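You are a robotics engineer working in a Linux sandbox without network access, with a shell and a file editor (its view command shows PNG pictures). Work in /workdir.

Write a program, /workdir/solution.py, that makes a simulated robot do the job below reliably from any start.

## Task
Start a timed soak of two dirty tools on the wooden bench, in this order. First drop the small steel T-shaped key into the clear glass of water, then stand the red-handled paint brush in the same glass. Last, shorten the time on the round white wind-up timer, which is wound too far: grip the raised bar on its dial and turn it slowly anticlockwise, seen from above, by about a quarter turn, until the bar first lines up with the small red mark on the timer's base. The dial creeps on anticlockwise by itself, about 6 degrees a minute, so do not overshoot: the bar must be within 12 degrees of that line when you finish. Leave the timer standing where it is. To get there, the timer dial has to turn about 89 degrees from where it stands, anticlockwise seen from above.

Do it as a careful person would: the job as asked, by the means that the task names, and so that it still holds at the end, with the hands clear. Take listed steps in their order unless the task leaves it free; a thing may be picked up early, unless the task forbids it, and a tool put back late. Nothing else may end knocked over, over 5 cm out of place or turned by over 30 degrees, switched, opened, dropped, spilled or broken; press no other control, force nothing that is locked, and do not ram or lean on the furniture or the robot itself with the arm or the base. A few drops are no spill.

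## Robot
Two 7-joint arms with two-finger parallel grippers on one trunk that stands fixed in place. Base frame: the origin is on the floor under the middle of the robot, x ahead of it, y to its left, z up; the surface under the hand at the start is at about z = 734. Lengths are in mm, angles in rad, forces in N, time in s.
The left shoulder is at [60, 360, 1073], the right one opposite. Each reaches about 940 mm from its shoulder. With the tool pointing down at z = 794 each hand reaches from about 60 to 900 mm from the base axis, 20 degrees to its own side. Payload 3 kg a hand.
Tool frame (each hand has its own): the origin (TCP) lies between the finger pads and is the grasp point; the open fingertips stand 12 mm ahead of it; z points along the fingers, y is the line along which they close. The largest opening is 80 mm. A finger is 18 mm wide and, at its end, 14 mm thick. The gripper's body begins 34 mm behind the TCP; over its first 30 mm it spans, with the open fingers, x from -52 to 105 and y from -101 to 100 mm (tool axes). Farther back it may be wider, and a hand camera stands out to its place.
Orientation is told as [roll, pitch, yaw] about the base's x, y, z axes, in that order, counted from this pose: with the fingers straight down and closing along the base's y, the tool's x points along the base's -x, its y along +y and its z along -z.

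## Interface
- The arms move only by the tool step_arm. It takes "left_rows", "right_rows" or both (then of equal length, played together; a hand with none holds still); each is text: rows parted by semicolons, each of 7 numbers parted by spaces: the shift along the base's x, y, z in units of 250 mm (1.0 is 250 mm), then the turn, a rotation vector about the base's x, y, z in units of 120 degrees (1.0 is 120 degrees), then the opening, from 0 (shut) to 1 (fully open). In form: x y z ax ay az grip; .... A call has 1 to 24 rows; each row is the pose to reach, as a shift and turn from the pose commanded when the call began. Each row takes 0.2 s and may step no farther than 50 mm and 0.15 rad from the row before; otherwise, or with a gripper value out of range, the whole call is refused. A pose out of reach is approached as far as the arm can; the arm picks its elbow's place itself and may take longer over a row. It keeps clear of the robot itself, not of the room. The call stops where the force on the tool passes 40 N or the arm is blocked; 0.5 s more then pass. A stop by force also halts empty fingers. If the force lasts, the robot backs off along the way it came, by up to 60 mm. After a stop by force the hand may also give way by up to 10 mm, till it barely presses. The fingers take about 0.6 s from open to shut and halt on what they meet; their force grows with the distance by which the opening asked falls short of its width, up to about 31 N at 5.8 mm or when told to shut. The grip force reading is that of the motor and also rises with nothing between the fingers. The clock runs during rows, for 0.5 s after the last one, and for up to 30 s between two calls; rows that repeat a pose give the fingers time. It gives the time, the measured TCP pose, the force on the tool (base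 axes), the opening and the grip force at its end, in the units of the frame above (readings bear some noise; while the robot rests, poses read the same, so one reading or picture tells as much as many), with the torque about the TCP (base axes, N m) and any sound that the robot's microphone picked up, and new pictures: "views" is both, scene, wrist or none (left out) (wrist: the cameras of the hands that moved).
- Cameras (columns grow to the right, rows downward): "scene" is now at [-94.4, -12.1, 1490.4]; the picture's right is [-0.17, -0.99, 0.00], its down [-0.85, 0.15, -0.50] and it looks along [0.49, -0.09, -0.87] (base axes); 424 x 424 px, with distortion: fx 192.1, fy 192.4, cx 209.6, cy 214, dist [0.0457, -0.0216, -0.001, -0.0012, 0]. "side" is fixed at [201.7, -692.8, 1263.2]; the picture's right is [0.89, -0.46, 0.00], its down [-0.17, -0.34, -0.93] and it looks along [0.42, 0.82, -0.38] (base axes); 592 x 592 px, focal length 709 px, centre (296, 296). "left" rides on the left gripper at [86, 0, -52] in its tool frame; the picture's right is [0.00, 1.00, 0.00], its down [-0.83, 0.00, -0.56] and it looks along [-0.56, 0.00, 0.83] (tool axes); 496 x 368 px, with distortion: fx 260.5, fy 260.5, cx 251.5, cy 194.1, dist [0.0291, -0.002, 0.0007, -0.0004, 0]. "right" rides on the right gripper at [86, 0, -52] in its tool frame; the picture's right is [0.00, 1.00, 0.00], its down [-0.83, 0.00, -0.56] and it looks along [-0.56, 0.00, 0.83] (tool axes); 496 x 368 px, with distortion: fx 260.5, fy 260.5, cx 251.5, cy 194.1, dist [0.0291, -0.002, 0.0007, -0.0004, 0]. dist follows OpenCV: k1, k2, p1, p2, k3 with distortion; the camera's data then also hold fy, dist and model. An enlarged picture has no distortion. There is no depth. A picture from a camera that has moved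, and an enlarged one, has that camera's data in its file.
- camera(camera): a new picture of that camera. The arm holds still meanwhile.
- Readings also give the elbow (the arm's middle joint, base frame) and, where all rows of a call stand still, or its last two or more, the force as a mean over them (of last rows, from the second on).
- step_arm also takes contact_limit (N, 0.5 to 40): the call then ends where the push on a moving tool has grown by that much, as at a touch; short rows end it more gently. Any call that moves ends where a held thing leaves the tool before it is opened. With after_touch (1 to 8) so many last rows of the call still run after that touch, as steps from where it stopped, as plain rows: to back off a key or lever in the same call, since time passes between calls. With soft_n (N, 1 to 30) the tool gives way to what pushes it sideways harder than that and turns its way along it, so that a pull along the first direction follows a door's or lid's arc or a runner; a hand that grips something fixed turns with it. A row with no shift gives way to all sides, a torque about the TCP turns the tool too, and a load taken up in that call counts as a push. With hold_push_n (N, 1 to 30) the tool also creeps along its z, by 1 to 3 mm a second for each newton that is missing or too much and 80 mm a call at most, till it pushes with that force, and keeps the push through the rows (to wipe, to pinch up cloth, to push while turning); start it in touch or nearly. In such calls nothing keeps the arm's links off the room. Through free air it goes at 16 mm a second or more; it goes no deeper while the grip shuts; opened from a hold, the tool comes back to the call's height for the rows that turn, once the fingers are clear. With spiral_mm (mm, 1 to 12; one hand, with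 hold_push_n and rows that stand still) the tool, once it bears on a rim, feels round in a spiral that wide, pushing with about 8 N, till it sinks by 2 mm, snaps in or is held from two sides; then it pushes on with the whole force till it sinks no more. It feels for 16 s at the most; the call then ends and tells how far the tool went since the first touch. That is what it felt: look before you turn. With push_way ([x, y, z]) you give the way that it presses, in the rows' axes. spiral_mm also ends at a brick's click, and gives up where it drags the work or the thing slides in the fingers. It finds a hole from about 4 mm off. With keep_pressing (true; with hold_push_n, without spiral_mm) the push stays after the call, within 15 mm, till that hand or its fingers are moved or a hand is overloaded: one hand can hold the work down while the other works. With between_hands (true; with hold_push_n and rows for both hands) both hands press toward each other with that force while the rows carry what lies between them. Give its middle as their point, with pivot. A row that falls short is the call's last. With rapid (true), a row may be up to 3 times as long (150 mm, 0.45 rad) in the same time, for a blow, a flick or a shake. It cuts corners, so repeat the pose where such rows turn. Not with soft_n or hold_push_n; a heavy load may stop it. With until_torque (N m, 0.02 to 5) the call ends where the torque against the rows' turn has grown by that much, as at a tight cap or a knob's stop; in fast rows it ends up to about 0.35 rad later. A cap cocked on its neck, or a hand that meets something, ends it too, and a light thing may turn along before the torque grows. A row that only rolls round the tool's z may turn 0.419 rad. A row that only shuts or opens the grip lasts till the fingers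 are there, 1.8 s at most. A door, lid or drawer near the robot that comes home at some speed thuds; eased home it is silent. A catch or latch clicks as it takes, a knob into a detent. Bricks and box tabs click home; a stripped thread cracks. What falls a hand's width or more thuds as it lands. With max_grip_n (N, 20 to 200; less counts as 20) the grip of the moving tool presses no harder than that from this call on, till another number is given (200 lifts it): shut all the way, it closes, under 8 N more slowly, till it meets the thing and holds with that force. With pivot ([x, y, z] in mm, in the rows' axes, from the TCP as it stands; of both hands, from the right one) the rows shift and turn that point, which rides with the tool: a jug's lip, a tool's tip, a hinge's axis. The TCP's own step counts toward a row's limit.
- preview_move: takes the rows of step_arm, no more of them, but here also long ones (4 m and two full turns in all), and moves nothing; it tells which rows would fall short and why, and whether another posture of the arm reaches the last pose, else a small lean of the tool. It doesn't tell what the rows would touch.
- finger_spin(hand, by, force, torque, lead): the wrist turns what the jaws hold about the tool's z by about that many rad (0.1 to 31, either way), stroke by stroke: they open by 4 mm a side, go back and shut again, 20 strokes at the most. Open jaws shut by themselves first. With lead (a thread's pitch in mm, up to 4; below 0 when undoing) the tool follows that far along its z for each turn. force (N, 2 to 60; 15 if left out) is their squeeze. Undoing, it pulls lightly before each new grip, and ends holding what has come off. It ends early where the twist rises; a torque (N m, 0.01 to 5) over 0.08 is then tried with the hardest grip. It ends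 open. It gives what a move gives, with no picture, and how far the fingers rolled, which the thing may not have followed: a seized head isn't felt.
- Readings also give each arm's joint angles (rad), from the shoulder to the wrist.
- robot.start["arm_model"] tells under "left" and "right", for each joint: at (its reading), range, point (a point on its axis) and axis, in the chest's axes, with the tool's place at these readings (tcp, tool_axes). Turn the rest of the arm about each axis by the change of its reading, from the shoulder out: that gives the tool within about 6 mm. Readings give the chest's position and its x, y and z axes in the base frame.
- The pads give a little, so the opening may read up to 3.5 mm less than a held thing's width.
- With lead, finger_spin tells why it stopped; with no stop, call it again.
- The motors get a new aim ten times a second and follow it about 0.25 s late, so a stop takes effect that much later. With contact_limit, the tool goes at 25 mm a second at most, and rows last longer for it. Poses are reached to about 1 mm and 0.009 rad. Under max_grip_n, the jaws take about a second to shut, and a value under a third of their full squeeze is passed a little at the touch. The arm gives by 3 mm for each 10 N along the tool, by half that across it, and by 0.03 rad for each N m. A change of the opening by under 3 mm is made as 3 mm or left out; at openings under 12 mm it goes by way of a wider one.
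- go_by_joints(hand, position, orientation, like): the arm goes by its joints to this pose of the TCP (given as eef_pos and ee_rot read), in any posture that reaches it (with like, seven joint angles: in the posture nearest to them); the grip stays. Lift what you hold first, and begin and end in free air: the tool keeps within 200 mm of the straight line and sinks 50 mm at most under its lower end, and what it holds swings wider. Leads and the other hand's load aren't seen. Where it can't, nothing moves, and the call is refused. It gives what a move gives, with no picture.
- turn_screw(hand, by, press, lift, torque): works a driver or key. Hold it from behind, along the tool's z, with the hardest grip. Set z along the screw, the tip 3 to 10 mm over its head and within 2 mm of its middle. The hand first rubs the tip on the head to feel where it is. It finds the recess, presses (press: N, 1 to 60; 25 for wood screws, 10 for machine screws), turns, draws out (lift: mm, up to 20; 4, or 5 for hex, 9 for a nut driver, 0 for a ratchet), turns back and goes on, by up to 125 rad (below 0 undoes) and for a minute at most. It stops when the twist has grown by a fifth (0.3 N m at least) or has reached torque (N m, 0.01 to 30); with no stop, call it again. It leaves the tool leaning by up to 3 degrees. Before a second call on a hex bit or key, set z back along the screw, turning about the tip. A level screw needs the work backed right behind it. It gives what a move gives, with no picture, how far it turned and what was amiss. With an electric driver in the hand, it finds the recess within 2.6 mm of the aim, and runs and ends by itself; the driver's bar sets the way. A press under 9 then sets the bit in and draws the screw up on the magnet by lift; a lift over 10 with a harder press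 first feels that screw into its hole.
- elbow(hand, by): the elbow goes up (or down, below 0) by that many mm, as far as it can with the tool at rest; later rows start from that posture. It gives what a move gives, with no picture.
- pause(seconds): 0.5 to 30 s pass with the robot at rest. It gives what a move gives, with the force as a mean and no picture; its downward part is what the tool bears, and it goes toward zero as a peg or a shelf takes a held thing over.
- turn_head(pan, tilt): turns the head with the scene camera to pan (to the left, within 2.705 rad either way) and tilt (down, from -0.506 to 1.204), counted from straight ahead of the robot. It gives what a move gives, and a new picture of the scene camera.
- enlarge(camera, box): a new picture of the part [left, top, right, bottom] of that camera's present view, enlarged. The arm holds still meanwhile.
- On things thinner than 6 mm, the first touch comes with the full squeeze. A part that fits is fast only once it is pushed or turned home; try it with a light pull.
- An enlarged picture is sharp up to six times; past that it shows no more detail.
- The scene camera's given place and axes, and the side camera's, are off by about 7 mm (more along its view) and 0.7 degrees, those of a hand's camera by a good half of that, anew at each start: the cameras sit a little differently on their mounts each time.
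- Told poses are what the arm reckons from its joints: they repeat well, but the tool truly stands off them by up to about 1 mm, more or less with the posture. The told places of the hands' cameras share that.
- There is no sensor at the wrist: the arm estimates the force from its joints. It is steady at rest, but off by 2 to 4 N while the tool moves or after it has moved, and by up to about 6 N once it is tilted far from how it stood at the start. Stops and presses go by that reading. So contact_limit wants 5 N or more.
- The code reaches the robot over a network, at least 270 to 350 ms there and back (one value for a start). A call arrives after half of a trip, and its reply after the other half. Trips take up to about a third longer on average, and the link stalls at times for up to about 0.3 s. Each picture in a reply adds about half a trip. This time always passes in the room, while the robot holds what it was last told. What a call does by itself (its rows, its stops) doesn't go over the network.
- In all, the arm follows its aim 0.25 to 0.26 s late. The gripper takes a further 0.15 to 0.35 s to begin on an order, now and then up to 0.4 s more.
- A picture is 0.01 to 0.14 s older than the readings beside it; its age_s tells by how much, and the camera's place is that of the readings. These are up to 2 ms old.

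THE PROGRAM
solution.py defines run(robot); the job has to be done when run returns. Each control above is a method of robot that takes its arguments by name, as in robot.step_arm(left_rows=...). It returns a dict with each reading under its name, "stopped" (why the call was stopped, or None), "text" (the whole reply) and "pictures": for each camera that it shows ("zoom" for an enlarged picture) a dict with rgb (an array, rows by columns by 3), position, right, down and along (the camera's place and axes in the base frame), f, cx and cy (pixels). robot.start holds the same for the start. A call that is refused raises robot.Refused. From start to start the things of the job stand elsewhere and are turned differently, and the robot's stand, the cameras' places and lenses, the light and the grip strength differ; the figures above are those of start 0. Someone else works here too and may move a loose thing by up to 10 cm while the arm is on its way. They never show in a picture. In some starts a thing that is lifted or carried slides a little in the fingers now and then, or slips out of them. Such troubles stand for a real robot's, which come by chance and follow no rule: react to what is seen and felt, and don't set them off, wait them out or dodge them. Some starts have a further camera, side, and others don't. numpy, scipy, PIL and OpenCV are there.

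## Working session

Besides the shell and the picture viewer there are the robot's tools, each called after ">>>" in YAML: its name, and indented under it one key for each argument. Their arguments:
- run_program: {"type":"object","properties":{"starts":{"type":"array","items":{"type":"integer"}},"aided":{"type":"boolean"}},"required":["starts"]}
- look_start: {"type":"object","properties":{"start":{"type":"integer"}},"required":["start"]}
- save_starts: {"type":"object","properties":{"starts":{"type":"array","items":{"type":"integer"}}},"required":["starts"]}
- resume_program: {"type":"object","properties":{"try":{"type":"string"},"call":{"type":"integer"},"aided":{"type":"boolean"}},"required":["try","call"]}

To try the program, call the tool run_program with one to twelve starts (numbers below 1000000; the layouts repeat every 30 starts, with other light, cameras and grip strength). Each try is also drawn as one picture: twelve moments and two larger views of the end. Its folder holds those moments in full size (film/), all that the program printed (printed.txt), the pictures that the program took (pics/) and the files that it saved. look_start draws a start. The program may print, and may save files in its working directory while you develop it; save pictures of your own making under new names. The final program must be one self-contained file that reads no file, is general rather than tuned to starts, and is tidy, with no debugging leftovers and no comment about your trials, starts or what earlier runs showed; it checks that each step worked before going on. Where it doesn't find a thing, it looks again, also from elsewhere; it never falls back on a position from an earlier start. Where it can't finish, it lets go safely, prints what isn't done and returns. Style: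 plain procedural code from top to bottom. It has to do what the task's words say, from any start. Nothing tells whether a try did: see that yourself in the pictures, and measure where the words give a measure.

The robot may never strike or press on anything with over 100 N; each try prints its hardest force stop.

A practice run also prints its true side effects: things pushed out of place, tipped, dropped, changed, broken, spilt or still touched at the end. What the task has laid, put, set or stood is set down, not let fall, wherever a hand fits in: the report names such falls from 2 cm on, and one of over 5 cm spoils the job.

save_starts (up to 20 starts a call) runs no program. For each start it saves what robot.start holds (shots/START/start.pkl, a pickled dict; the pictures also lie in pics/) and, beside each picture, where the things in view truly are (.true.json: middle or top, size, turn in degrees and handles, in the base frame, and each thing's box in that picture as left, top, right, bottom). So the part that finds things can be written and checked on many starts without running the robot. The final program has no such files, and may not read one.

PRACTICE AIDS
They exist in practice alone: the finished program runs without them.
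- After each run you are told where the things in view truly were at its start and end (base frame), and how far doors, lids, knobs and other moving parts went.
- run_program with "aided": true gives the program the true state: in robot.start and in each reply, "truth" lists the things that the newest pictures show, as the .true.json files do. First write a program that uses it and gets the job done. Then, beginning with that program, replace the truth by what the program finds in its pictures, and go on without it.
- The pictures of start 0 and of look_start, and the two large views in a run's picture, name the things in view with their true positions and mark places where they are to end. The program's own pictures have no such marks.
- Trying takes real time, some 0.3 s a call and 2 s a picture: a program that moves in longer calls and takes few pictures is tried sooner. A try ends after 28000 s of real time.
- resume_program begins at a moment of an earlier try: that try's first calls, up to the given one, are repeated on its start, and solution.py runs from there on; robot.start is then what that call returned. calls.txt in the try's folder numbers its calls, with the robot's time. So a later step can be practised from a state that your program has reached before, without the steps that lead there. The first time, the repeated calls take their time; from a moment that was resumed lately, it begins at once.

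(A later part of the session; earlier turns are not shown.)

>>> run_program:
  starts: [3003,3005,3010,3014,3020,3027,3029,3038,3046,3053]

```text
start 3003: the program ran to its end; ended at 199 s after 96 calls; force stops 0; side effects: none; picture: runs/059_start3003/film.png
truly, at the start (base frame, mm): small steel t key middle [635.0, 30.0, 738.0], turned -41.0 degrees; glass tumbler middle [545.0, 42.0, 780.0], turned -90.0 degrees; medium red paint brush middle [591.0, 166.0, 741.0], turned 31.0 degrees; timer dial middle [667.0, -63.0, 763.0], turned to 268.9 degrees (shut 0.0, open 330.0); black webbing strap middle [567.0, 312.0, 743.0], its own corners [[564.0, 184.0, 735.0], [556.0, 344.0, 747.0], [537.0, 368.0, 741.0], [534.0, 191.0, 735.0]], 88% lying open; pale grey light switch middle [577.0, 348.0, 740.0], turned -73.0 degrees; brown capacitor middle [640.0, -165.0, 757.0], turned -64.0 degrees; black and red screwdriver middle [611.0, -332.0, 749.0], turned -53.0 degrees; keyboard power slider middle [626.0, -145.0, 751.0], slid to 0.0 (shut 0.0, open 5.0); brown capacitor middle [649.0, -160.0, 757.0], turned -63.0 degrees; black keyboard middle [646.0, -221.0, 745.0], turned -63.0 degrees; grey aaa battery middle [641.0, -111.0, 747.0], turned -63.0 degrees; green aaa battery middle [661.0, -150.0, 747.0], turned -63.0 degrees; keyboard battery spring middle [630.0, -89.0, 746.0], slid to 2.6 (shut 0.0, open 6.0); junction box lid middle [532.0, -409.0, 758.0], turned -134.0 degrees; black aerial middle [520.0, 500.0, 740.0], turned -90.0 degrees
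truly, at the end (base frame, mm): small steel t key middle [544.0, 43.0, 750.0], turned -65.0 degrees; glass tumbler middle [545.0, 42.0, 780.0], turned -90.0 degrees; medium red paint brush middle [529.0, 73.0, 832.0], turned -65.0 degrees; timer dial middle [666.0, -62.0, 763.0], turned to 183.4 degrees (shut 0.0, open 330.0); junction box lid middle [532.0, -409.0, 758.0], turned -134.0 degrees; white junction box middle [529.0, -405.0, 745.0], turned -134.0 degrees; black aerial middle [520.0, 500.0, 740.0], turned -90.0 degrees; blue plastic clip middle [549.0, -548.0, 744.0], turned -90.0 degrees; pale grey light switch middle [577.0, 348.0, 740.0], turned -73.0 degrees; black webbing strap middle [567.0, 312.0, 743.0], its own corners [[564.0, 184.0, 735.0], [556.0, 345.0, 747.0], [537.0, 368.0, 741.0], [534.0, 191.0, 735.0]], 88% lying open; black and red screwdriver middle [611.0, -332.0, 749.0], turned -53.0 degrees; clear case lid middle [702.0, -450.0, 760.0], turned to -0.0 degrees (shut 0.0, open 150.0); round yellow sticker middle [696.0, 520.0, 762.0], its own corners [[685.0, 531.0, 762.0], [685.0, 509.0, 762.0], [711.0, 509.0, 762.0], [711.0, 531.0, 762.0]], 100% lying open; white card insert middle [580.0, 660.0, 763.0], turned -167.0 degrees; small black speaker middle [694.0, -444.0, 746.0], turned 174.0 degrees; black trim bar middle [638.0, 607.0, 741.0], turned -159.0 degrees
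truly, parts that move: timer dial turns from 0 (shut) to 330 (open) degrees: 268.9 at the start, 183.4 to 268.9 on the way, 183.4 at the end; keyboard power slider slides from 0 (shut) to 5 (open) mm: 0 at the start, 0 to 0 on the way, 0 at the end; keyboard battery spring slides from 0 (shut) to 6 (open) mm: 2.6 at the start, 2.6 to 2.6 on the way, 2.6 at the end; clear case lid turns from 0 (shut) to 150 (open) degrees: -0 at the start, -0 to -0 on the way, -0 at the end; carriage guide rod slides from 0 (shut) to 26 (open) mm: 0 at the start, 0 to 0 on the way, 0 at the end

start 3005: the program ran to its end; ended at 319 s after 160 calls; force stops 0; side effects: none; picture: runs/059_start3005/film.png
truly, at the start (base frame, mm): small steel t key middle [673.0, -55.0, 738.0], turned 150.0 degrees; glass tumbler middle [541.0, -86.0, 780.0], turned 41.0 degrees; medium red paint brush middle [591.0, 66.0, 741.0], turned 31.0 degrees; timer dial middle [667.0, -163.0, 763.0], turned to 268.8 degrees (shut 0.0, open 330.0); black webbing strap middle [566.0, 212.0, 743.0], its own corners [[564.0, 84.0, 735.0], [556.0, 244.0, 747.0], [537.0, 268.0, 741.0], [534.0, 91.0, 735.0]], 88% lying open; pale grey light switch middle [577.0, 248.0, 740.0], turned -73.0 degrees; black and red screwdriver middle [611.0, -432.0, 749.0], turned -53.0 degrees; brown capacitor middle [640.0, -265.0, 757.0], turned -64.0 degrees; black keyboard middle [646.0, -321.0, 745.0], turned -63.0 degrees; brown capacitor middle [649.0, -260.0, 757.0], turned -63.0 degrees; keyboard power slider middle [626.0, -245.0, 751.0], slid to 0.0 (shut 0.0, open 5.0); green aaa battery middle [661.0, -250.0, 747.0], turned -63.0 degrees; junction box lid middle [532.0, -509.0, 758.0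], turned -134.0 degrees; carriage guide rod middle [741.0, -345.0, 752.0], slid to 0.0 (shut 0.0, open 26.0); big led bulb middle [670.0, 65.0, 766.0], turned -76.0 degrees; blue bottle opener middle [696.0, 207.0, 736.0], turned -150.0 degrees
truly, at the end (base frame, mm): small steel t key middle [542.0, -87.0, 750.0], turned 154.0 degrees; glass tumbler middle [541.0, -86.0, 780.0], turned 41.0 degrees; medium red paint brush middle [522.0, -58.0, 831.0], turned -57.0 degrees; timer dial middle [665.0, -161.0, 763.0], turned to 182.0 degrees (shut 0.0, open 330.0); junction box lid middle [532.0, -509.0, 758.0], turned -134.0 degrees; black aerial middle [520.0, 400.0, 740.0], turned -90.0 degrees; white junction box middle [529.0, -505.0, 745.0], turned -134.0 degrees; black and red screwdriver middle [611.0, -432.0, 749.0], turned -53.0 degrees; white card insert middle [580.0, 560.0, 763.0], turned -167.0 degrees; black trim bar middle [638.0, 507.0, 741.0], turned -159.0 degrees; blue plastic clip middle [549.0, -648.0, 744.0], turned -90.0 degrees; round yellow sticker middle [696.0, 420.0, 762.0], its own corners [[685.0, 431.0, 762.0], [685.0, 409.0, 762.0], [711.0, 409.0, 762.0], [711.0, 431.0, 762.0]], 100% lying open; black keyboard middle [646.0, -321.0, 745.0], turned -63.0 degrees; white power adapter middle [696.0, 421.0, 748.0], turned -90.0 degrees; pale grey light switch middle [577.0, 248.0, 740.0], turned -73.0 degrees; clear case lid middle [702.0, -550.0, 760.0], turned to -0.0 degrees (shut 0.0, open 150.0)
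truly, parts that move: timer dial turns from 0 (shut) to 330 (open) degrees: 268.8 at the start, 182 to 268.8 on the way, 182 at the end; keyboard power slider slides from 0 (shut) to 5 (open) mm: 0 at the start, 0 to 0 on the way, 0 at the end; carriage guide rod slides from 0 (shut) to 26 (open) mm: 0 at the start, 0 to 0 on the way, 0 at the end; keyboard battery spring slides from 0 (shut) to 6 (open) mm: 2.6 at the start, 2.6 to 2.6 on the way, 2.6 at the end; perfume bottle sprayer slides from 0 (shut) to 2 (open) mm: -0 at the start, -0 to -0 on the way, -0 at the end; clear case lid turns from 0 (shut) to 150 (open) degrees: -0 at the start, -0 to -0 on the way, -0 at the end

start 3010: the program ran to its end; ended at 299 s after 145 calls; force stops 0; side effects: none; picture: runs/059_start3010/film.png
truly, at the start (base frame, mm): small steel t key middle [727.0, -11.0, 738.0], turned 80.0 degrees; glass tumbler middle [641.0, -43.0, 780.0], turned 26.0 degrees; medium red paint brush middle [691.0, 117.0, 741.0], turned 31.0 degrees; timer dial middle [767.0, -113.0, 763.0], turned to 268.8 degrees (shut 0.0, open 330.0); black webbing strap middle [666.0, 262.0, 743.0], its own corners [[664.0, 135.0, 735.0], [656.0, 295.0, 747.0], [637.0, 318.0, 741.0], [634.0, 142.0, 735.0]], 88% lying open; pale grey light switch middle [677.0, 298.0, 740.0], turned -73.0 degrees; red perfume bottle middle [821.0, 329.0, 749.0], turned 35.0 degrees; black aerial middle [620.0, 450.0, 740.0], turned -90.0 degrees; blue bottle opener middle [796.0, 257.0, 736.0], turned -150.0 degrees; big led bulb middle [770.0, 115.0, 766.0], turned -76.0 degrees; round yellow sticker middle [796.0, 470.0, 762.0], its own corners [[785.0, 481.0, 762.0], [785.0, 459.0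, 762.0], [811.0, 459.0, 762.0], [811.0, 481.0, 762.0]], 100% lying open; black power adapter middle [701.0, 61.0, 749.0], turned 176.0 degrees; white power adapter middle [796.0, 471.0, 748.0], turned -90.0 degrees; black and red screwdriver middle [711.0, -382.0, 749.0], turned -53.0 degrees; junction box lid middle [632.0, -459.0, 758.0], turned -134.0 degrees; brown capacitor middle [740.0, -215.0, 757.0], turned -64.0 degrees
truly, at the end (base frame, mm): small steel t key middle [640.0, -44.0, 750.0], turned 47.0 degrees; glass tumbler middle [641.0, -43.0, 780.0], turned 26.0 degrees; medium red paint brush middle [625.0, -14.0, 828.0], turned -62.0 degrees; timer dial middle [765.0, -113.0, 763.0], turned to 179.5 degrees (shut 0.0, open 330.0); junction box lid middle [632.0, -459.0, 758.0], turned -134.0 degrees; black aerial middle [620.0, 450.0, 740.0], turned -90.0 degrees; white junction box middle [629.0, -455.0, 745.0], turned -134.0 degrees; black and red screwdriver middle [711.0, -382.0, 749.0], turned -53.0 degrees; blue plastic clip middle [649.0, -598.0, 744.0], turned -90.0 degrees; white card insert middle [680.0, 610.0, 763.0], turned -167.0 degrees; pale grey light switch middle [677.0, 298.0, 740.0], turned -73.0 degrees; black trim bar middle [738.0, 557.0, 741.0], turned -159.0 degrees; black webbing strap middle [666.0, 262.0, 743.0], its own corners [[664.0, 135.0, 735.0], [656.0, 295.0, 747.0], [637.0, 318.0, 741.0], [634.0, 142.0, 735.0]], 88% lying open; round yellow sticker middle [796.0, 470.0, 762.0], its own corners [[785.0, 481.0, 762.0], [785.0, 459.0, 762.0], [811.0, 459.0, 762.0], [811.0, 481.0, 762.0]], 100% lying open; clear case lid middle [802.0, -500.0, 760.0], turned to -0.0 degrees (shut 0.0, open 150.0); small black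 speaker middle [794.0, -494.0, 746.0], turned 174.0 degrees
truly, parts that move: timer dial turns from 0 (shut) to 330 (open) degrees: 268.8 at the start, 179.5 to 268.8 on the way, 179.5 at the end; clear case lid turns from 0 (shut) to 150 (open) degrees: -0 at the start, -0 to -0 on the way, -0 at the end; keyboard power slider slides from 0 (shut) to 5 (open) mm: 0 at the start, 0 to 0 on the way, 0 at the end; keyboard battery spring slides from 0 (shut) to 6 (open) mm: 2.6 at the start, 2.6 to 2.6 on the way, 2.6 at the end; carriage guide rod slides from 0 (shut) to 26 (open) mm: 0 at the start, 0 to 0 on the way, 0 at the end

start 3014: the program ran to its end; ended at 268 s after 135 calls; force stops 0; side effects: none; picture: runs/059_start3014/film.png
truly, at the start (base frame, mm): small steel t key middle [619.0, -85.0, 738.0], turned 10.0 degrees; glass tumbler middle [595.0, -8.0, 780.0], turned -90.0 degrees; medium red paint brush middle [641.0, 117.0, 741.0], turned 31.0 degrees; timer dial middle [717.0, -113.0, 763.0], turned to 268.8 degrees (shut 0.0, open 330.0); black webbing strap middle [616.0, 262.0, 743.0], its own corners [[614.0, 135.0, 735.0], [606.0, 295.0, 747.0], [587.0, 318.0, 741.0], [584.0, 142.0, 735.0]], 88% lying open; pale grey light switch middle [627.0, 298.0, 740.0], turned -73.0 degrees; black and red screwdriver middle [661.0, -382.0, 749.0], turned -53.0 degrees; brown capacitor middle [690.0, -215.0, 757.0], turned -64.0 degrees; brown capacitor middle [699.0, -210.0, 757.0], turned -63.0 degrees; keyboard power slider middle [676.0, -195.0, 751.0], slid to 0.0 (shut 0.0, open 5.0); black keyboard middle [696.0, -271.0, 745.0], turned -63.0 degrees; red perfume bottle middle [771.0, 329.0, 749.0], turned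 35.0 degrees; blue bottle opener middle [746.0, 257.0, 736.0], turned -150.0 degrees; black aerial middle [570.0, 450.0, 740.0], turned -90.0 degrees; big led bulb middle [720.0, 115.0, 766.0], turned -76.0 degrees; junction box lid middle [582.0, -459.0, 758.0], turned -134.0 degrees
truly, at the end (base frame, mm): small steel t key middle [594.0, -8.0, 750.0], turned -14.0 degrees; glass tumbler middle [595.0, -8.0, 780.0], turned -90.0 degrees; medium red paint brush middle [573.0, 21.0, 832.0], turned -53.0 degrees; timer dial middle [718.0, -113.0, 763.0], turned to 182.0 degrees (shut 0.0, open 330.0); junction box lid middle [582.0, -459.0, 758.0], turned -134.0 degrees; black aerial middle [570.0, 450.0, 740.0], turned -90.0 degrees; white junction box middle [579.0, -455.0, 745.0], turned -134.0 degrees; black and red screwdriver middle [661.0, -382.0, 749.0], turned -53.0 degrees; blue plastic clip middle [599.0, -598.0, 744.0], turned -90.0 degrees; white card insert middle [630.0, 610.0, 763.0], turned -167.0 degrees; pale grey light switch middle [627.0, 298.0, 740.0], turned -73.0 degrees; black webbing strap middle [616.0, 262.0, 743.0], its own corners [[614.0, 135.0, 735.0], [606.0, 295.0, 747.0], [587.0, 318.0, 741.0], [584.0, 142.0, 735.0]], 88% lying open; black trim bar middle [688.0, 557.0, 741.0], turned -159.0 degrees; round yellow sticker middle [746.0, 470.0, 762.0], its own corners [[735.0, 481.0, 762.0], [735.0, 459.0, 762.0], [761.0, 459.0, 762.0], [761.0, 481.0, 762.0]], 100% lying open; clear case lid middle [752.0, -500.0, 760.0], turned to -0.0 degrees (shut 0.0, open 150.0); small black speaker middle [744.0, -494.0, 746.0], turned 174.0 degrees
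truly, parts that move: timer dial turns from 0 (shut) to 330 (open) degrees: 268.8 at the start, 182 to 268.8 on the way, 182 at the end; keyboard power slider slides from 0 (shut) to 5 (open) mm: 0 at the start, 0 to 0 on the way, 0 at the end; clear case lid turns from 0 (shut) to 150 (open) degrees: -0 at the start, -0 to -0 on the way, -0 at the end; keyboard battery spring slides from 0 (shut) to 6 (open) mm: 2.6 at the start, 2.6 to 2.6 on the way, 2.6 at the end; carriage guide rod slides from 0 (shut) to 26 (open) mm: 0 at the start, 0 to 0 on the way, 0 at the end

start 3020: the program ran to its end; ended at 235 s after 114 calls; force stops 0; side effects: none; picture: runs/059_start3020/film.png
truly, at the start (base frame, mm): small steel t key middle [733.0, 33.0, 738.0], turned -99.0 degrees; glass tumbler middle [653.0, 5.0, 780.0], turned 168.0 degrees; medium red paint brush middle [691.0, 167.0, 741.0], turned 31.0 degrees; timer dial middle [767.0, -63.0, 763.0], turned to 268.8 degrees (shut 0.0, open 330.0); black and red screwdriver middle [711.0, -332.0, 749.0], turned -53.0 degrees; keyboard power slider middle [726.0, -145.0, 751.0], slid to 0.0 (shut 0.0, open 5.0); black webbing strap middle [666.0, 312.0, 743.0], its own corners [[664.0, 185.0, 735.0], [656.0, 345.0, 747.0], [637.0, 368.0, 741.0], [634.0, 192.0, 735.0]], 88% lying open; brown capacitor middle [740.0, -165.0, 757.0], turned -64.0 degrees; brown capacitor middle [749.0, -160.0, 757.0], turned -63.0 degrees; pale grey light switch middle [677.0, 348.0, 740.0], turned -73.0 degrees; grey aaa battery middle [741.0, -111.0, 747.0], turned -63.0 degrees; big led bulb middle [770.0, 165.0, 766.0], turned -76.0 degrees; junction box lid middle [632.0, -409.0, 758.0], turned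 -134.0 degrees; black keyboard middle [746.0, -221.0, 745.0], turned -63.0 degrees; green aaa battery middle [761.0, -150.0, 747.0], turned -63.0 degrees; black power adapter middle [701.0, 111.0, 749.0], turned 176.0 degrees
truly, at the end (base frame, mm): small steel t key middle [653.0, 7.0, 750.0], turned -140.0 degrees; glass tumbler middle [653.0, 5.0, 780.0], turned 168.0 degrees; medium red paint brush middle [636.0, 33.0, 829.0], turned -58.0 degrees; timer dial middle [766.0, -62.0, 763.0], turned to 181.0 degrees (shut 0.0, open 330.0); junction box lid middle [632.0, -409.0, 758.0], turned -134.0 degrees; white junction box middle [629.0, -405.0, 745.0], turned -134.0 degrees; black aerial middle [620.0, 500.0, 740.0], turned -90.0 degrees; blue plastic clip middle [649.0, -548.0, 744.0], turned -90.0 degrees; pale grey light switch middle [677.0, 348.0, 740.0], turned -73.0 degrees; black webbing strap middle [666.0, 312.0, 743.0], its own corners [[664.0, 185.0, 735.0], [656.0, 345.0, 747.0], [637.0, 368.0, 741.0], [634.0, 192.0, 735.0]], 88% lying open; black and red screwdriver middle [711.0, -332.0, 749.0], turned -53.0 degrees; clear case lid middle [802.0, -450.0, 760.0], turned to -0.0 degrees (shut 0.0, open 150.0); round yellow sticker middle [796.0, 520.0, 762.0], its own corners [[785.0, 531.0, 762.0], [785.0, 509.0, 762.0], [811.0, 509.0, 762.0], [811.0, 531.0, 762.0]], 100% lying open; white card insert middle [680.0, 660.0, 763.0], turned -167.0 degrees; small black speaker middle [794.0, -444.0, 746.0], turned 174.0 degrees; marker cap middle [670.0, -672.0, 744.0], turned 82.0 degrees
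truly, parts that move: timer dial turns from 0 (shut) to 330 (open) degrees: 268.8 at the start, 181 to 268.8 on the way, 181 at the end; keyboard power slider slides from 0 (shut) to 5 (open) mm: 0 at the start, 0 to 0 on the way, 0 at the end; clear case lid turns from 0 (shut) to 150 (open) degrees: -0 at the start, -0 to -0 on the way, -0 at the end; keyboard battery spring slides from 0 (shut) to 6 (open) mm: 2.6 at the start, 2.6 to 2.6 on the way, 2.6 at the end; carriage guide rod slides from 0 (shut) to 26 (open) mm: 0 at the start, 0 to 0 on the way, 0 at the end

start 3027: the program ran to its end; ended at 248 s after 122 calls; force stops 0; side effects: none; picture: runs/059_start3027/film.png
truly, at the start (base frame, mm): small steel t key middle [683.0, -49.0, 738.0], turned 17.0 degrees; glass tumbler middle [589.0, -96.0, 780.0], turned 14.0 degrees; medium red paint brush middle [641.0, 66.0, 741.0], turned 31.0 degrees; timer dial middle [717.0, -163.0, 763.0], turned to 268.8 degrees (shut 0.0, open 330.0); black webbing strap middle [616.0, 211.0, 743.0], its own corners [[614.0, 84.0, 735.0], [606.0, 244.0, 747.0], [587.0, 268.0, 741.0], [584.0, 91.0, 735.0]], 88% lying open; big led bulb middle [720.0, 65.0, 766.0], turned -76.0 degrees; pale grey light switch middle [627.0, 248.0, 740.0], turned -73.0 degrees; black power adapter middle [651.0, 11.0, 749.0], turned 176.0 degrees; brown capacitor middle [690.0, -265.0, 757.0], turned -64.0 degrees; brown capacitor middle [699.0, -261.0, 757.0], turned -63.0 degrees; keyboard power slider middle [676.0, -245.0, 751.0], slid to 0.0 (shut 0.0, open 5.0); blue bottle opener middle [746.0, 207.0, 736.0], turned -150.0 degrees; grey aaa battery middle [691.0, -211.0, 747.0], turned -63.0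 degrees; green aaa battery middle [711.0, -250.0, 747.0], turned -63.0 degrees; red perfume bottle middle [771.0, 279.0, 749.0], turned 35.0 degrees; black keyboard middle [696.0, -321.0, 745.0], turned -63.0 degrees
truly, at the end (base frame, mm): small steel t key middle [588.0, -96.0, 750.0], turned -43.0 degrees; glass tumbler middle [589.0, -96.0, 780.0], turned 14.0 degrees; medium red paint brush middle [566.0, -69.0, 832.0], turned -49.0 degrees; timer dial middle [713.0, -163.0, 763.0], turned to 180.6 degrees (shut 0.0, open 330.0); junction box lid middle [582.0, -509.0, 758.0], turned -134.0 degrees; black aerial middle [570.0, 400.0, 740.0], turned -90.0 degrees; white junction box middle [579.0, -505.0, 745.0], turned -134.0 degrees; black and red screwdriver middle [661.0, -432.0, 749.0], turned -53.0 degrees; white card insert middle [630.0, 560.0, 763.0], turned -167.0 degrees; black trim bar middle [688.0, 507.0, 741.0], turned -159.0 degrees; blue plastic clip middle [599.0, -648.0, 744.0], turned -90.0 degrees; round yellow sticker middle [746.0, 420.0, 762.0], its own corners [[735.0, 431.0, 762.0], [735.0, 409.0, 762.0], [761.0, 409.0, 762.0], [761.0, 431.0, 762.0]], 100% lying open; black keyboard middle [696.0, -321.0, 745.0], turned -63.0 degrees; white power adapter middle [746.0, 421.0, 748.0], turned -90.0 degrees; pale grey light switch middle [627.0, 248.0, 740.0], turned -73.0 degrees; clear case lid middle [752.0, -550.0, 760.0], turned to -0.0 degrees (shut 0.0, open 150.0)
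truly, parts that move: timer dial turns from 0 (shut) to 330 (open) degrees: 268.8 at the start, 180.6 to 268.8 on the way, 180.6 at the end; keyboard power slider slides from 0 (shut) to 5 (open) mm: 0 at the start, 0 to 0 on the way, 0 at the end; clear case lid turns from 0 (shut) to 150 (open) degrees: -0 at the start, -0 to -0 on the way, -0 at the end; keyboard battery spring slides from 0 (shut) to 6 (open) mm: 2.6 at the start, 2.6 to 2.6 on the way, 2.6 at the end; perfume bottle sprayer slides from 0 (shut) to 2 (open) mm: -0 at the start, -0 to -0 on the way, -0 at the end; carriage guide rod slides from 0 (shut) to 26 (open) mm: 0 at the start, 0 to 0 on the way, 0 at the end

start 3029: the program ran to its end; ended at 291 s after 139 calls; force stops 0; side effects: none; picture: runs/059_start3029/film.png
truly, at the start (base frame, mm): small steel t key middle [709.0, -20.0, 738.0], turned -177.0 degrees; glass tumbler middle [608.0, -22.0, 780.0], turned -92.0 degrees; medium red paint brush middle [641.0, 116.0, 741.0], turned 31.0 degrees; timer dial middle [717.0, -113.0, 763.0], turned to 268.8 degrees (shut 0.0, open 330.0); black and red screwdriver middle [661.0, -382.0, 749.0], turned -53.0 degrees; brown capacitor middle [690.0, -215.0, 757.0], turned -64.0 degrees; keyboard power slider middle [676.0, -195.0, 751.0], slid to 0.0 (shut 0.0, open 5.0); brown capacitor middle [699.0, -211.0, 757.0], turned -63.0 degrees; black webbing strap middle [617.0, 261.0, 743.0], its own corners [[614.0, 134.0, 735.0], [606.0, 294.0, 747.0], [587.0, 318.0, 741.0], [584.0, 141.0, 735.0]], 88% lying open; junction box lid middle [582.0, -459.0, 758.0], turned -134.0 degrees; black keyboard middle [696.0, -271.0, 745.0], turned -63.0 degrees;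 big led bulb middle [720.0, 115.0, 766.0], turned -76.0 degrees; green aaa battery middle [711.0, -200.0, 747.0], turned -63.0 degrees; grey aaa battery middle [691.0, -161.0, 747.0], turned -63.0 degrees; pale grey light switch middle [627.0, 298.0, 740.0], turned -73.0 degrees; white junction box middle [579.0, -455.0, 745.0], turned -134.0 degrees
truly, at the end (base frame, mm): small steel t key middle [610.0, -23.0, 750.0], turned -167.0 degrees; glass tumbler middle [608.0, -22.0, 780.0], turned -92.0 degrees; medium red paint brush middle [590.0, 5.0, 828.0], turned -56.0 degrees; timer dial middle [717.0, -112.0, 763.0], turned to 179.2 degrees (shut 0.0, open 330.0); junction box lid middle [582.0, -459.0, 758.0], turned -134.0 degrees; white junction box middle [579.0, -455.0, 745.0], turned -134.0 degrees; black and red screwdriver middle [661.0, -382.0, 749.0], turned -53.0 degrees; blue plastic clip middle [599.0, -598.0, 744.0], turned -90.0 degrees; white card insert middle [630.0, 610.0, 763.0], turned -167.0 degrees; pale grey light switch middle [627.0, 298.0, 740.0], turned -73.0 degrees; black webbing strap middle [617.0, 262.0, 743.0], its own corners [[614.0, 134.0, 735.0], [606.0, 295.0, 747.0], [587.0, 318.0, 741.0], [584.0, 141.0, 735.0]], 88% lying open; round yellow sticker middle [746.0, 470.0, 762.0], its own corners [[735.0, 481.0, 762.0], [735.0, 459.0, 762.0], [761.0, 459.0, 762.0], [761.0, 481.0, 762.0]], 100% lying open; clear case lid middle [752.0, -500.0, 760.0], turned to -0.0 degrees (shut 0.0, open 150.0); small black speaker middle [744.0, -494.0, 746.0], turned 174.0 degrees; white power adapter middle [746.0, 471.0, 748.0], turned -90.0 degrees; clear plastic case middle [752.0, -500.0, 746.0], turned 174.0 degrees
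truly, parts that move: timer dial turns from 0 (shut) to 330 (open) degrees: 268.8 at the start, 179.2 to 268.8 on the way, 179.2 at the end; keyboard power slider slides from 0 (shut) to 5 (open) mm: 0 at the start, 0 to 0 on the way, 0 at the end; clear case lid turns from 0 (shut) to 150 (open) degrees: -0 at the start, -0 to -0 on the way, -0 at the end; keyboard battery spring slides from 0 (shut) to 6 (open) mm: 2.6 at the start, 2.6 to 2.6 on the way, 2.6 at the end; carriage guide rod slides from 0 (shut) to 26 (open) mm: 0 at the start, 0 to 0 on the way, 0 at the end

start 3038: the program ran to its end; ended at 198 s after 96 calls; force stops 0; side effects: none; picture: runs/059_start3038/film.png
truly, at the start (base frame, mm): small steel t key middle [661.0, -12.0, 738.0], turned 170.0 degrees; glass tumbler middle [545.0, -8.0, 780.0], turned -90.0 degrees; medium red paint brush middle [591.0, 117.0, 741.0], turned 31.0 degrees; timer dial middle [667.0, -113.0, 763.0], turned to 268.9 degrees (shut 0.0, open 330.0); keyboard power slider middle [626.0, -195.0, 751.0], slid to 0.0 (shut 0.0, open 5.0); brown capacitor middle [640.0, -215.0, 757.0], turned -64.0 degrees; brown capacitor middle [649.0, -210.0, 757.0], turned -63.0 degrees; black webbing strap middle [566.0, 262.0, 743.0], its own corners [[564.0, 135.0, 735.0], [556.0, 295.0, 747.0], [537.0, 318.0, 741.0], [534.0, 142.0, 735.0]], 88% lying open; grey aaa battery middle [641.0, -161.0, 747.0], turned -63.0 degrees; black and red screwdriver middle [611.0, -382.0, 749.0], turned -53.0 degrees; green aaa battery middle [661.0, -200.0, 747.0], turned -63.0 degrees; pale grey light switch middle [577.0, 298.0, 740.0], turned -73.0 degrees; black keyboard middle [646.0, -271.0, 745.0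], turned -63.0 degrees; round wind-up timer middle [667.0, -113.0, 747.0], turned -63.0 degrees; big led bulb middle [670.0, 115.0, 766.0], turned -76.0 degrees; blue bottle opener middle [696.0, 257.0, 736.0], turned -150.0 degrees
truly, at the end (base frame, mm): small steel t key middle [545.0, -9.0, 750.0], turned 96.0 degrees; glass tumbler middle [545.0, -8.0, 780.0], turned -90.0 degrees; medium red paint brush middle [530.0, 23.0, 831.0], turned -63.0 degrees; timer dial middle [666.0, -112.0, 763.0], turned to 183.3 degrees (shut 0.0, open 330.0); junction box lid middle [532.0, -459.0, 758.0], turned -134.0 degrees; black aerial middle [520.0, 450.0, 740.0], turned -90.0 degrees; white junction box middle [529.0, -455.0, 745.0], turned -134.0 degrees; black and red screwdriver middle [611.0, -382.0, 749.0], turned -53.0 degrees; blue plastic clip middle [549.0, -598.0, 744.0], turned -90.0 degrees; white card insert middle [580.0, 610.0, 763.0], turned -167.0 degrees; pale grey light switch middle [577.0, 298.0, 740.0], turned -73.0 degrees; black webbing strap middle [566.0, 262.0, 743.0], its own corners [[564.0, 135.0, 735.0], [556.0, 295.0, 747.0], [537.0, 318.0, 741.0], [534.0, 142.0, 735.0]], 88% lying open; black trim bar middle [638.0, 557.0, 741.0], turned -159.0 degrees; round yellow sticker middle [696.0, 470.0, 762.0], its own corners [[685.0, 481.0, 762.0], [685.0, 459.0, 762.0], [711.0, 459.0, 762.0], [711.0, 481.0, 762.0]], 100% lying open; clear case lid middle [702.0, -500.0, 760.0], turned to -0.0 degrees (shut 0.0, open 150.0); small black speaker middle [694.0, -494.0, 746.0], turned 174.0 degrees
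truly, parts that move: timer dial turns from 0 (shut) to 330 (open) degrees: 268.9 at the start, 183.3 to 268.9 on the way, 183.3 at the end; keyboard power slider slides from 0 (shut) to 5 (open) mm: 0 at the start, 0 to 0 on the way, 0 at the end; clear case lid turns from 0 (shut) to 150 (open) degrees: -0 at the start, -0 to -0 on the way, -0 at the end; keyboard battery spring slides from 0 (shut) to 6 (open) mm: 2.6 at the start, 2.6 to 2.6 on the way, 2.6 at the end; carriage guide rod slides from 0 (shut) to 26 (open) mm: 0 at the start, 0 to 0 on the way, 0 at the end

start 3046: the program ran to its end; ended at 236 s after 116 calls; force stops 0; side effects: none; picture: runs/059_start3046/film.png
truly, at the start (base frame, mm): small steel t key middle [639.0, -30.0, 738.0], turned -16.0 degrees; glass tumbler middle [545.0, -8.0, 780.0], turned -90.0 degrees; medium red paint brush middle [591.0, 116.0, 741.0], turned 31.0 degrees; timer dial middle [667.0, -113.0, 763.0], turned to 268.8 degrees (shut 0.0, open 330.0); pale grey light switch middle [577.0, 298.0, 740.0], turned -73.0 degrees; black webbing strap middle [567.0, 262.0, 743.0], its own corners [[564.0, 134.0, 735.0], [556.0, 294.0, 747.0], [537.0, 318.0, 741.0], [534.0, 141.0, 735.0]], 88% lying open; red perfume bottle middle [721.0, 329.0, 749.0], turned 35.0 degrees; blue bottle opener middle [696.0, 257.0, 736.0], turned -150.0 degrees; round yellow sticker middle [696.0, 470.0, 762.0], its own corners [[685.0, 481.0, 762.0], [685.0, 459.0, 762.0], [711.0, 459.0, 762.0], [711.0, 481.0, 762.0]], 100% lying open; perfume bottle sprayer middle [762.0, 358.0, 749.0], slid to -0.0 (shut 0.0, open 2.0); brown capacitor middle [640.0, -215.0, 757.0], turned -64.0 degrees; brown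 capacitor middle [649.0, -210.0, 757.0], turned -63.0 degrees; black keyboard middle [646.0, -271.0, 745.0], turned -63.0 degrees; black and red screwdriver middle [611.0, -382.0, 749.0], turned -53.0 degrees; keyboard power slider middle [626.0, -195.0, 751.0], slid to 0.0 (shut 0.0, open 5.0); white power adapter middle [696.0, 471.0, 748.0], turned -90.0 degrees
truly, at the end (base frame, mm): small steel t key middle [544.0, -8.0, 750.0], turned -14.0 degrees; glass tumbler middle [545.0, -8.0, 780.0], turned -90.0 degrees; medium red paint brush middle [523.0, 21.0, 833.0], turned -53.0 degrees; timer dial middle [666.0, -112.0, 763.0], turned to 182.6 degrees (shut 0.0, open 330.0); junction box lid middle [532.0, -459.0, 758.0], turned -134.0 degrees; black aerial middle [520.0, 450.0, 740.0], turned -90.0 degrees; white junction box middle [529.0, -455.0, 745.0], turned -134.0 degrees; black and red screwdriver middle [611.0, -382.0, 749.0], turned -53.0 degrees; blue plastic clip middle [549.0, -598.0, 744.0], turned -90.0 degrees; white card insert middle [580.0, 610.0, 763.0], turned -167.0 degrees; pale grey light switch middle [577.0, 298.0, 740.0], turned -73.0 degrees; black webbing strap middle [567.0, 262.0, 743.0], its own corners [[564.0, 134.0, 735.0], [556.0, 295.0, 747.0], [537.0, 318.0, 741.0], [534.0, 141.0, 735.0]], 88% lying open; black trim bar middle [638.0, 557.0, 741.0], turned -159.0 degrees; round yellow sticker middle [696.0, 470.0, 762.0], its own corners [[685.0, 481.0, 762.0], [685.0, 459.0, 762.0], [711.0, 459.0, 762.0], [711.0, 481.0, 762.0]], 100% lying open; clear case lid middle [702.0, -500.0, 760.0], turned to -0.0 degrees (shut 0.0, open 150.0); small black speaker middle [694.0, -494.0, 746.0], turned 174.0 degrees
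truly, parts that move: timer dial turns from 0 (shut) to 330 (open) degrees: 268.8 at the start, 182.6 to 268.8 on the way, 182.6 at the end; perfume bottle sprayer slides from 0 (shut) to 2 (open) mm: -0 at the start, -0 to -0 on the way, -0 at the end; keyboard power slider slides from 0 (shut) to 5 (open) mm: 0 at the start, 0 to 0 on the way, 0 at the end; keyboard battery spring slides from 0 (shut) to 6 (open) mm: 2.6 at the start, 2.6 to 2.6 on the way, 2.6 at the end; clear case lid turns from 0 (shut) to 150 (open) degrees: -0 at the start, -0 to -0 on the way, -0 at the end; carriage guide rod slides from 0 (shut) to 26 (open) mm: 0 at the start, 0 to 0 on the way, 0 at the end

start 3053: the program ran to its end; ended at 209 s after 98 calls; force stops 0; side effects: none; picture: runs/059_start3053/film.png
truly, at the start (base frame, mm): small steel t key middle [567.0, -82.0, 738.0], turned -171.0 degrees; glass tumbler middle [595.0, -8.0, 780.0], turned -90.0 degrees; medium red paint brush middle [641.0, 116.0, 741.0], turned 31.0 degrees; timer dial middle [717.0, -113.0, 763.0], turned to 268.8 degrees (shut 0.0, open 330.0); black webbing strap middle [617.0, 261.0, 743.0], its own corners [[614.0, 134.0, 735.0], [606.0, 294.0, 747.0], [587.0, 318.0, 741.0], [584.0, 141.0, 735.0]], 88% lying open; black and red screwdriver middle [661.0, -382.0, 749.0], turned -53.0 degrees; junction box lid middle [582.0, -459.0, 758.0], turned -134.0 degrees; pale grey light switch middle [627.0, 298.0, 740.0], turned -73.0 degrees; white junction box middle [579.0, -455.0, 745.0], turned -134.0 degrees; black keyboard middle [696.0, -271.0, 745.0], turned -63.0 degrees; brown capacitor middle [690.0, -215.0, 757.0], turned -64.0 degrees; brown capacitor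 middle [699.0, -211.0, 757.0], turned -63.0 degrees; big led bulb middle [720.0, 115.0, 766.0], turned -76.0 degrees; keyboard power slider middle [676.0, -195.0, 751.0], slid to 0.0 (shut 0.0, open 5.0); black power adapter middle [651.0, 61.0, 749.0], turned 176.0 degrees; green aaa battery middle [711.0, -200.0, 747.0], turned -63.0 degrees
truly, at the end (base frame, mm): small steel t key middle [597.0, -9.0, 750.0], turned -162.0 degrees; glass tumbler middle [595.0, -8.0, 780.0], turned -90.0 degrees; medium red paint brush middle [578.0, 20.0, 829.0], turned -59.0 degrees; timer dial middle [716.0, -112.0, 763.0], turned to 181.8 degrees (shut 0.0, open 330.0); junction box lid middle [582.0, -459.0, 758.0], turned -134.0 degrees; black aerial middle [570.0, 450.0, 740.0], turned -90.0 degrees; white junction box middle [579.0, -455.0, 745.0], turned -134.0 degrees; black and red screwdriver middle [661.0, -382.0, 749.0], turned -53.0 degrees; blue plastic clip middle [599.0, -598.0, 744.0], turned -90.0 degrees; white card insert middle [630.0, 610.0, 763.0], turned -167.0 degrees; pale grey light switch middle [627.0, 298.0, 740.0], turned -73.0 degrees; black webbing strap middle [617.0, 262.0, 743.0], its own corners [[614.0, 134.0, 735.0], [606.0, 295.0, 747.0], [587.0, 318.0, 741.0], [584.0, 141.0, 735.0]], 88% lying open; black trim bar middle [688.0, 557.0, 741.0], turned -159.0 degrees; round yellow sticker middle [746.0, 470.0, 762.0], its own corners [[735.0, 481.0, 762.0], [735.0, 459.0, 762.0], [761.0, 459.0, 762.0], [761.0, 481.0, 762.0]], 100% lying open; clear case lid middle [752.0, -500.0, 760.0], turned to -0.0 degrees (shut 0.0, open 150.0); small black speaker middle [744.0, -494.0, 746.0], turned 174.0 degrees
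truly, parts that move: timer dial turns from 0 (shut) to 330 (open) degrees: 268.8 at the start, 181.8 to 268.8 on the way, 181.8 at the end; keyboard power slider slides from 0 (shut) to 5 (open) mm: 0 at the start, 0 to 0 on the way, 0 at the end; clear case lid turns from 0 (shut) to 150 (open) degrees: -0 at the start, -0 to -0 on the way, -0 at the end; keyboard battery spring slides from 0 (shut) to 6 (open) mm: 2.6 at the start, 2.6 to 2.6 on the way, 2.6 at the end; carriage guide rod slides from 0 (shut) to 26 (open) mm: 0 at the start, 0 to 0 on the way, 0 at the end
```

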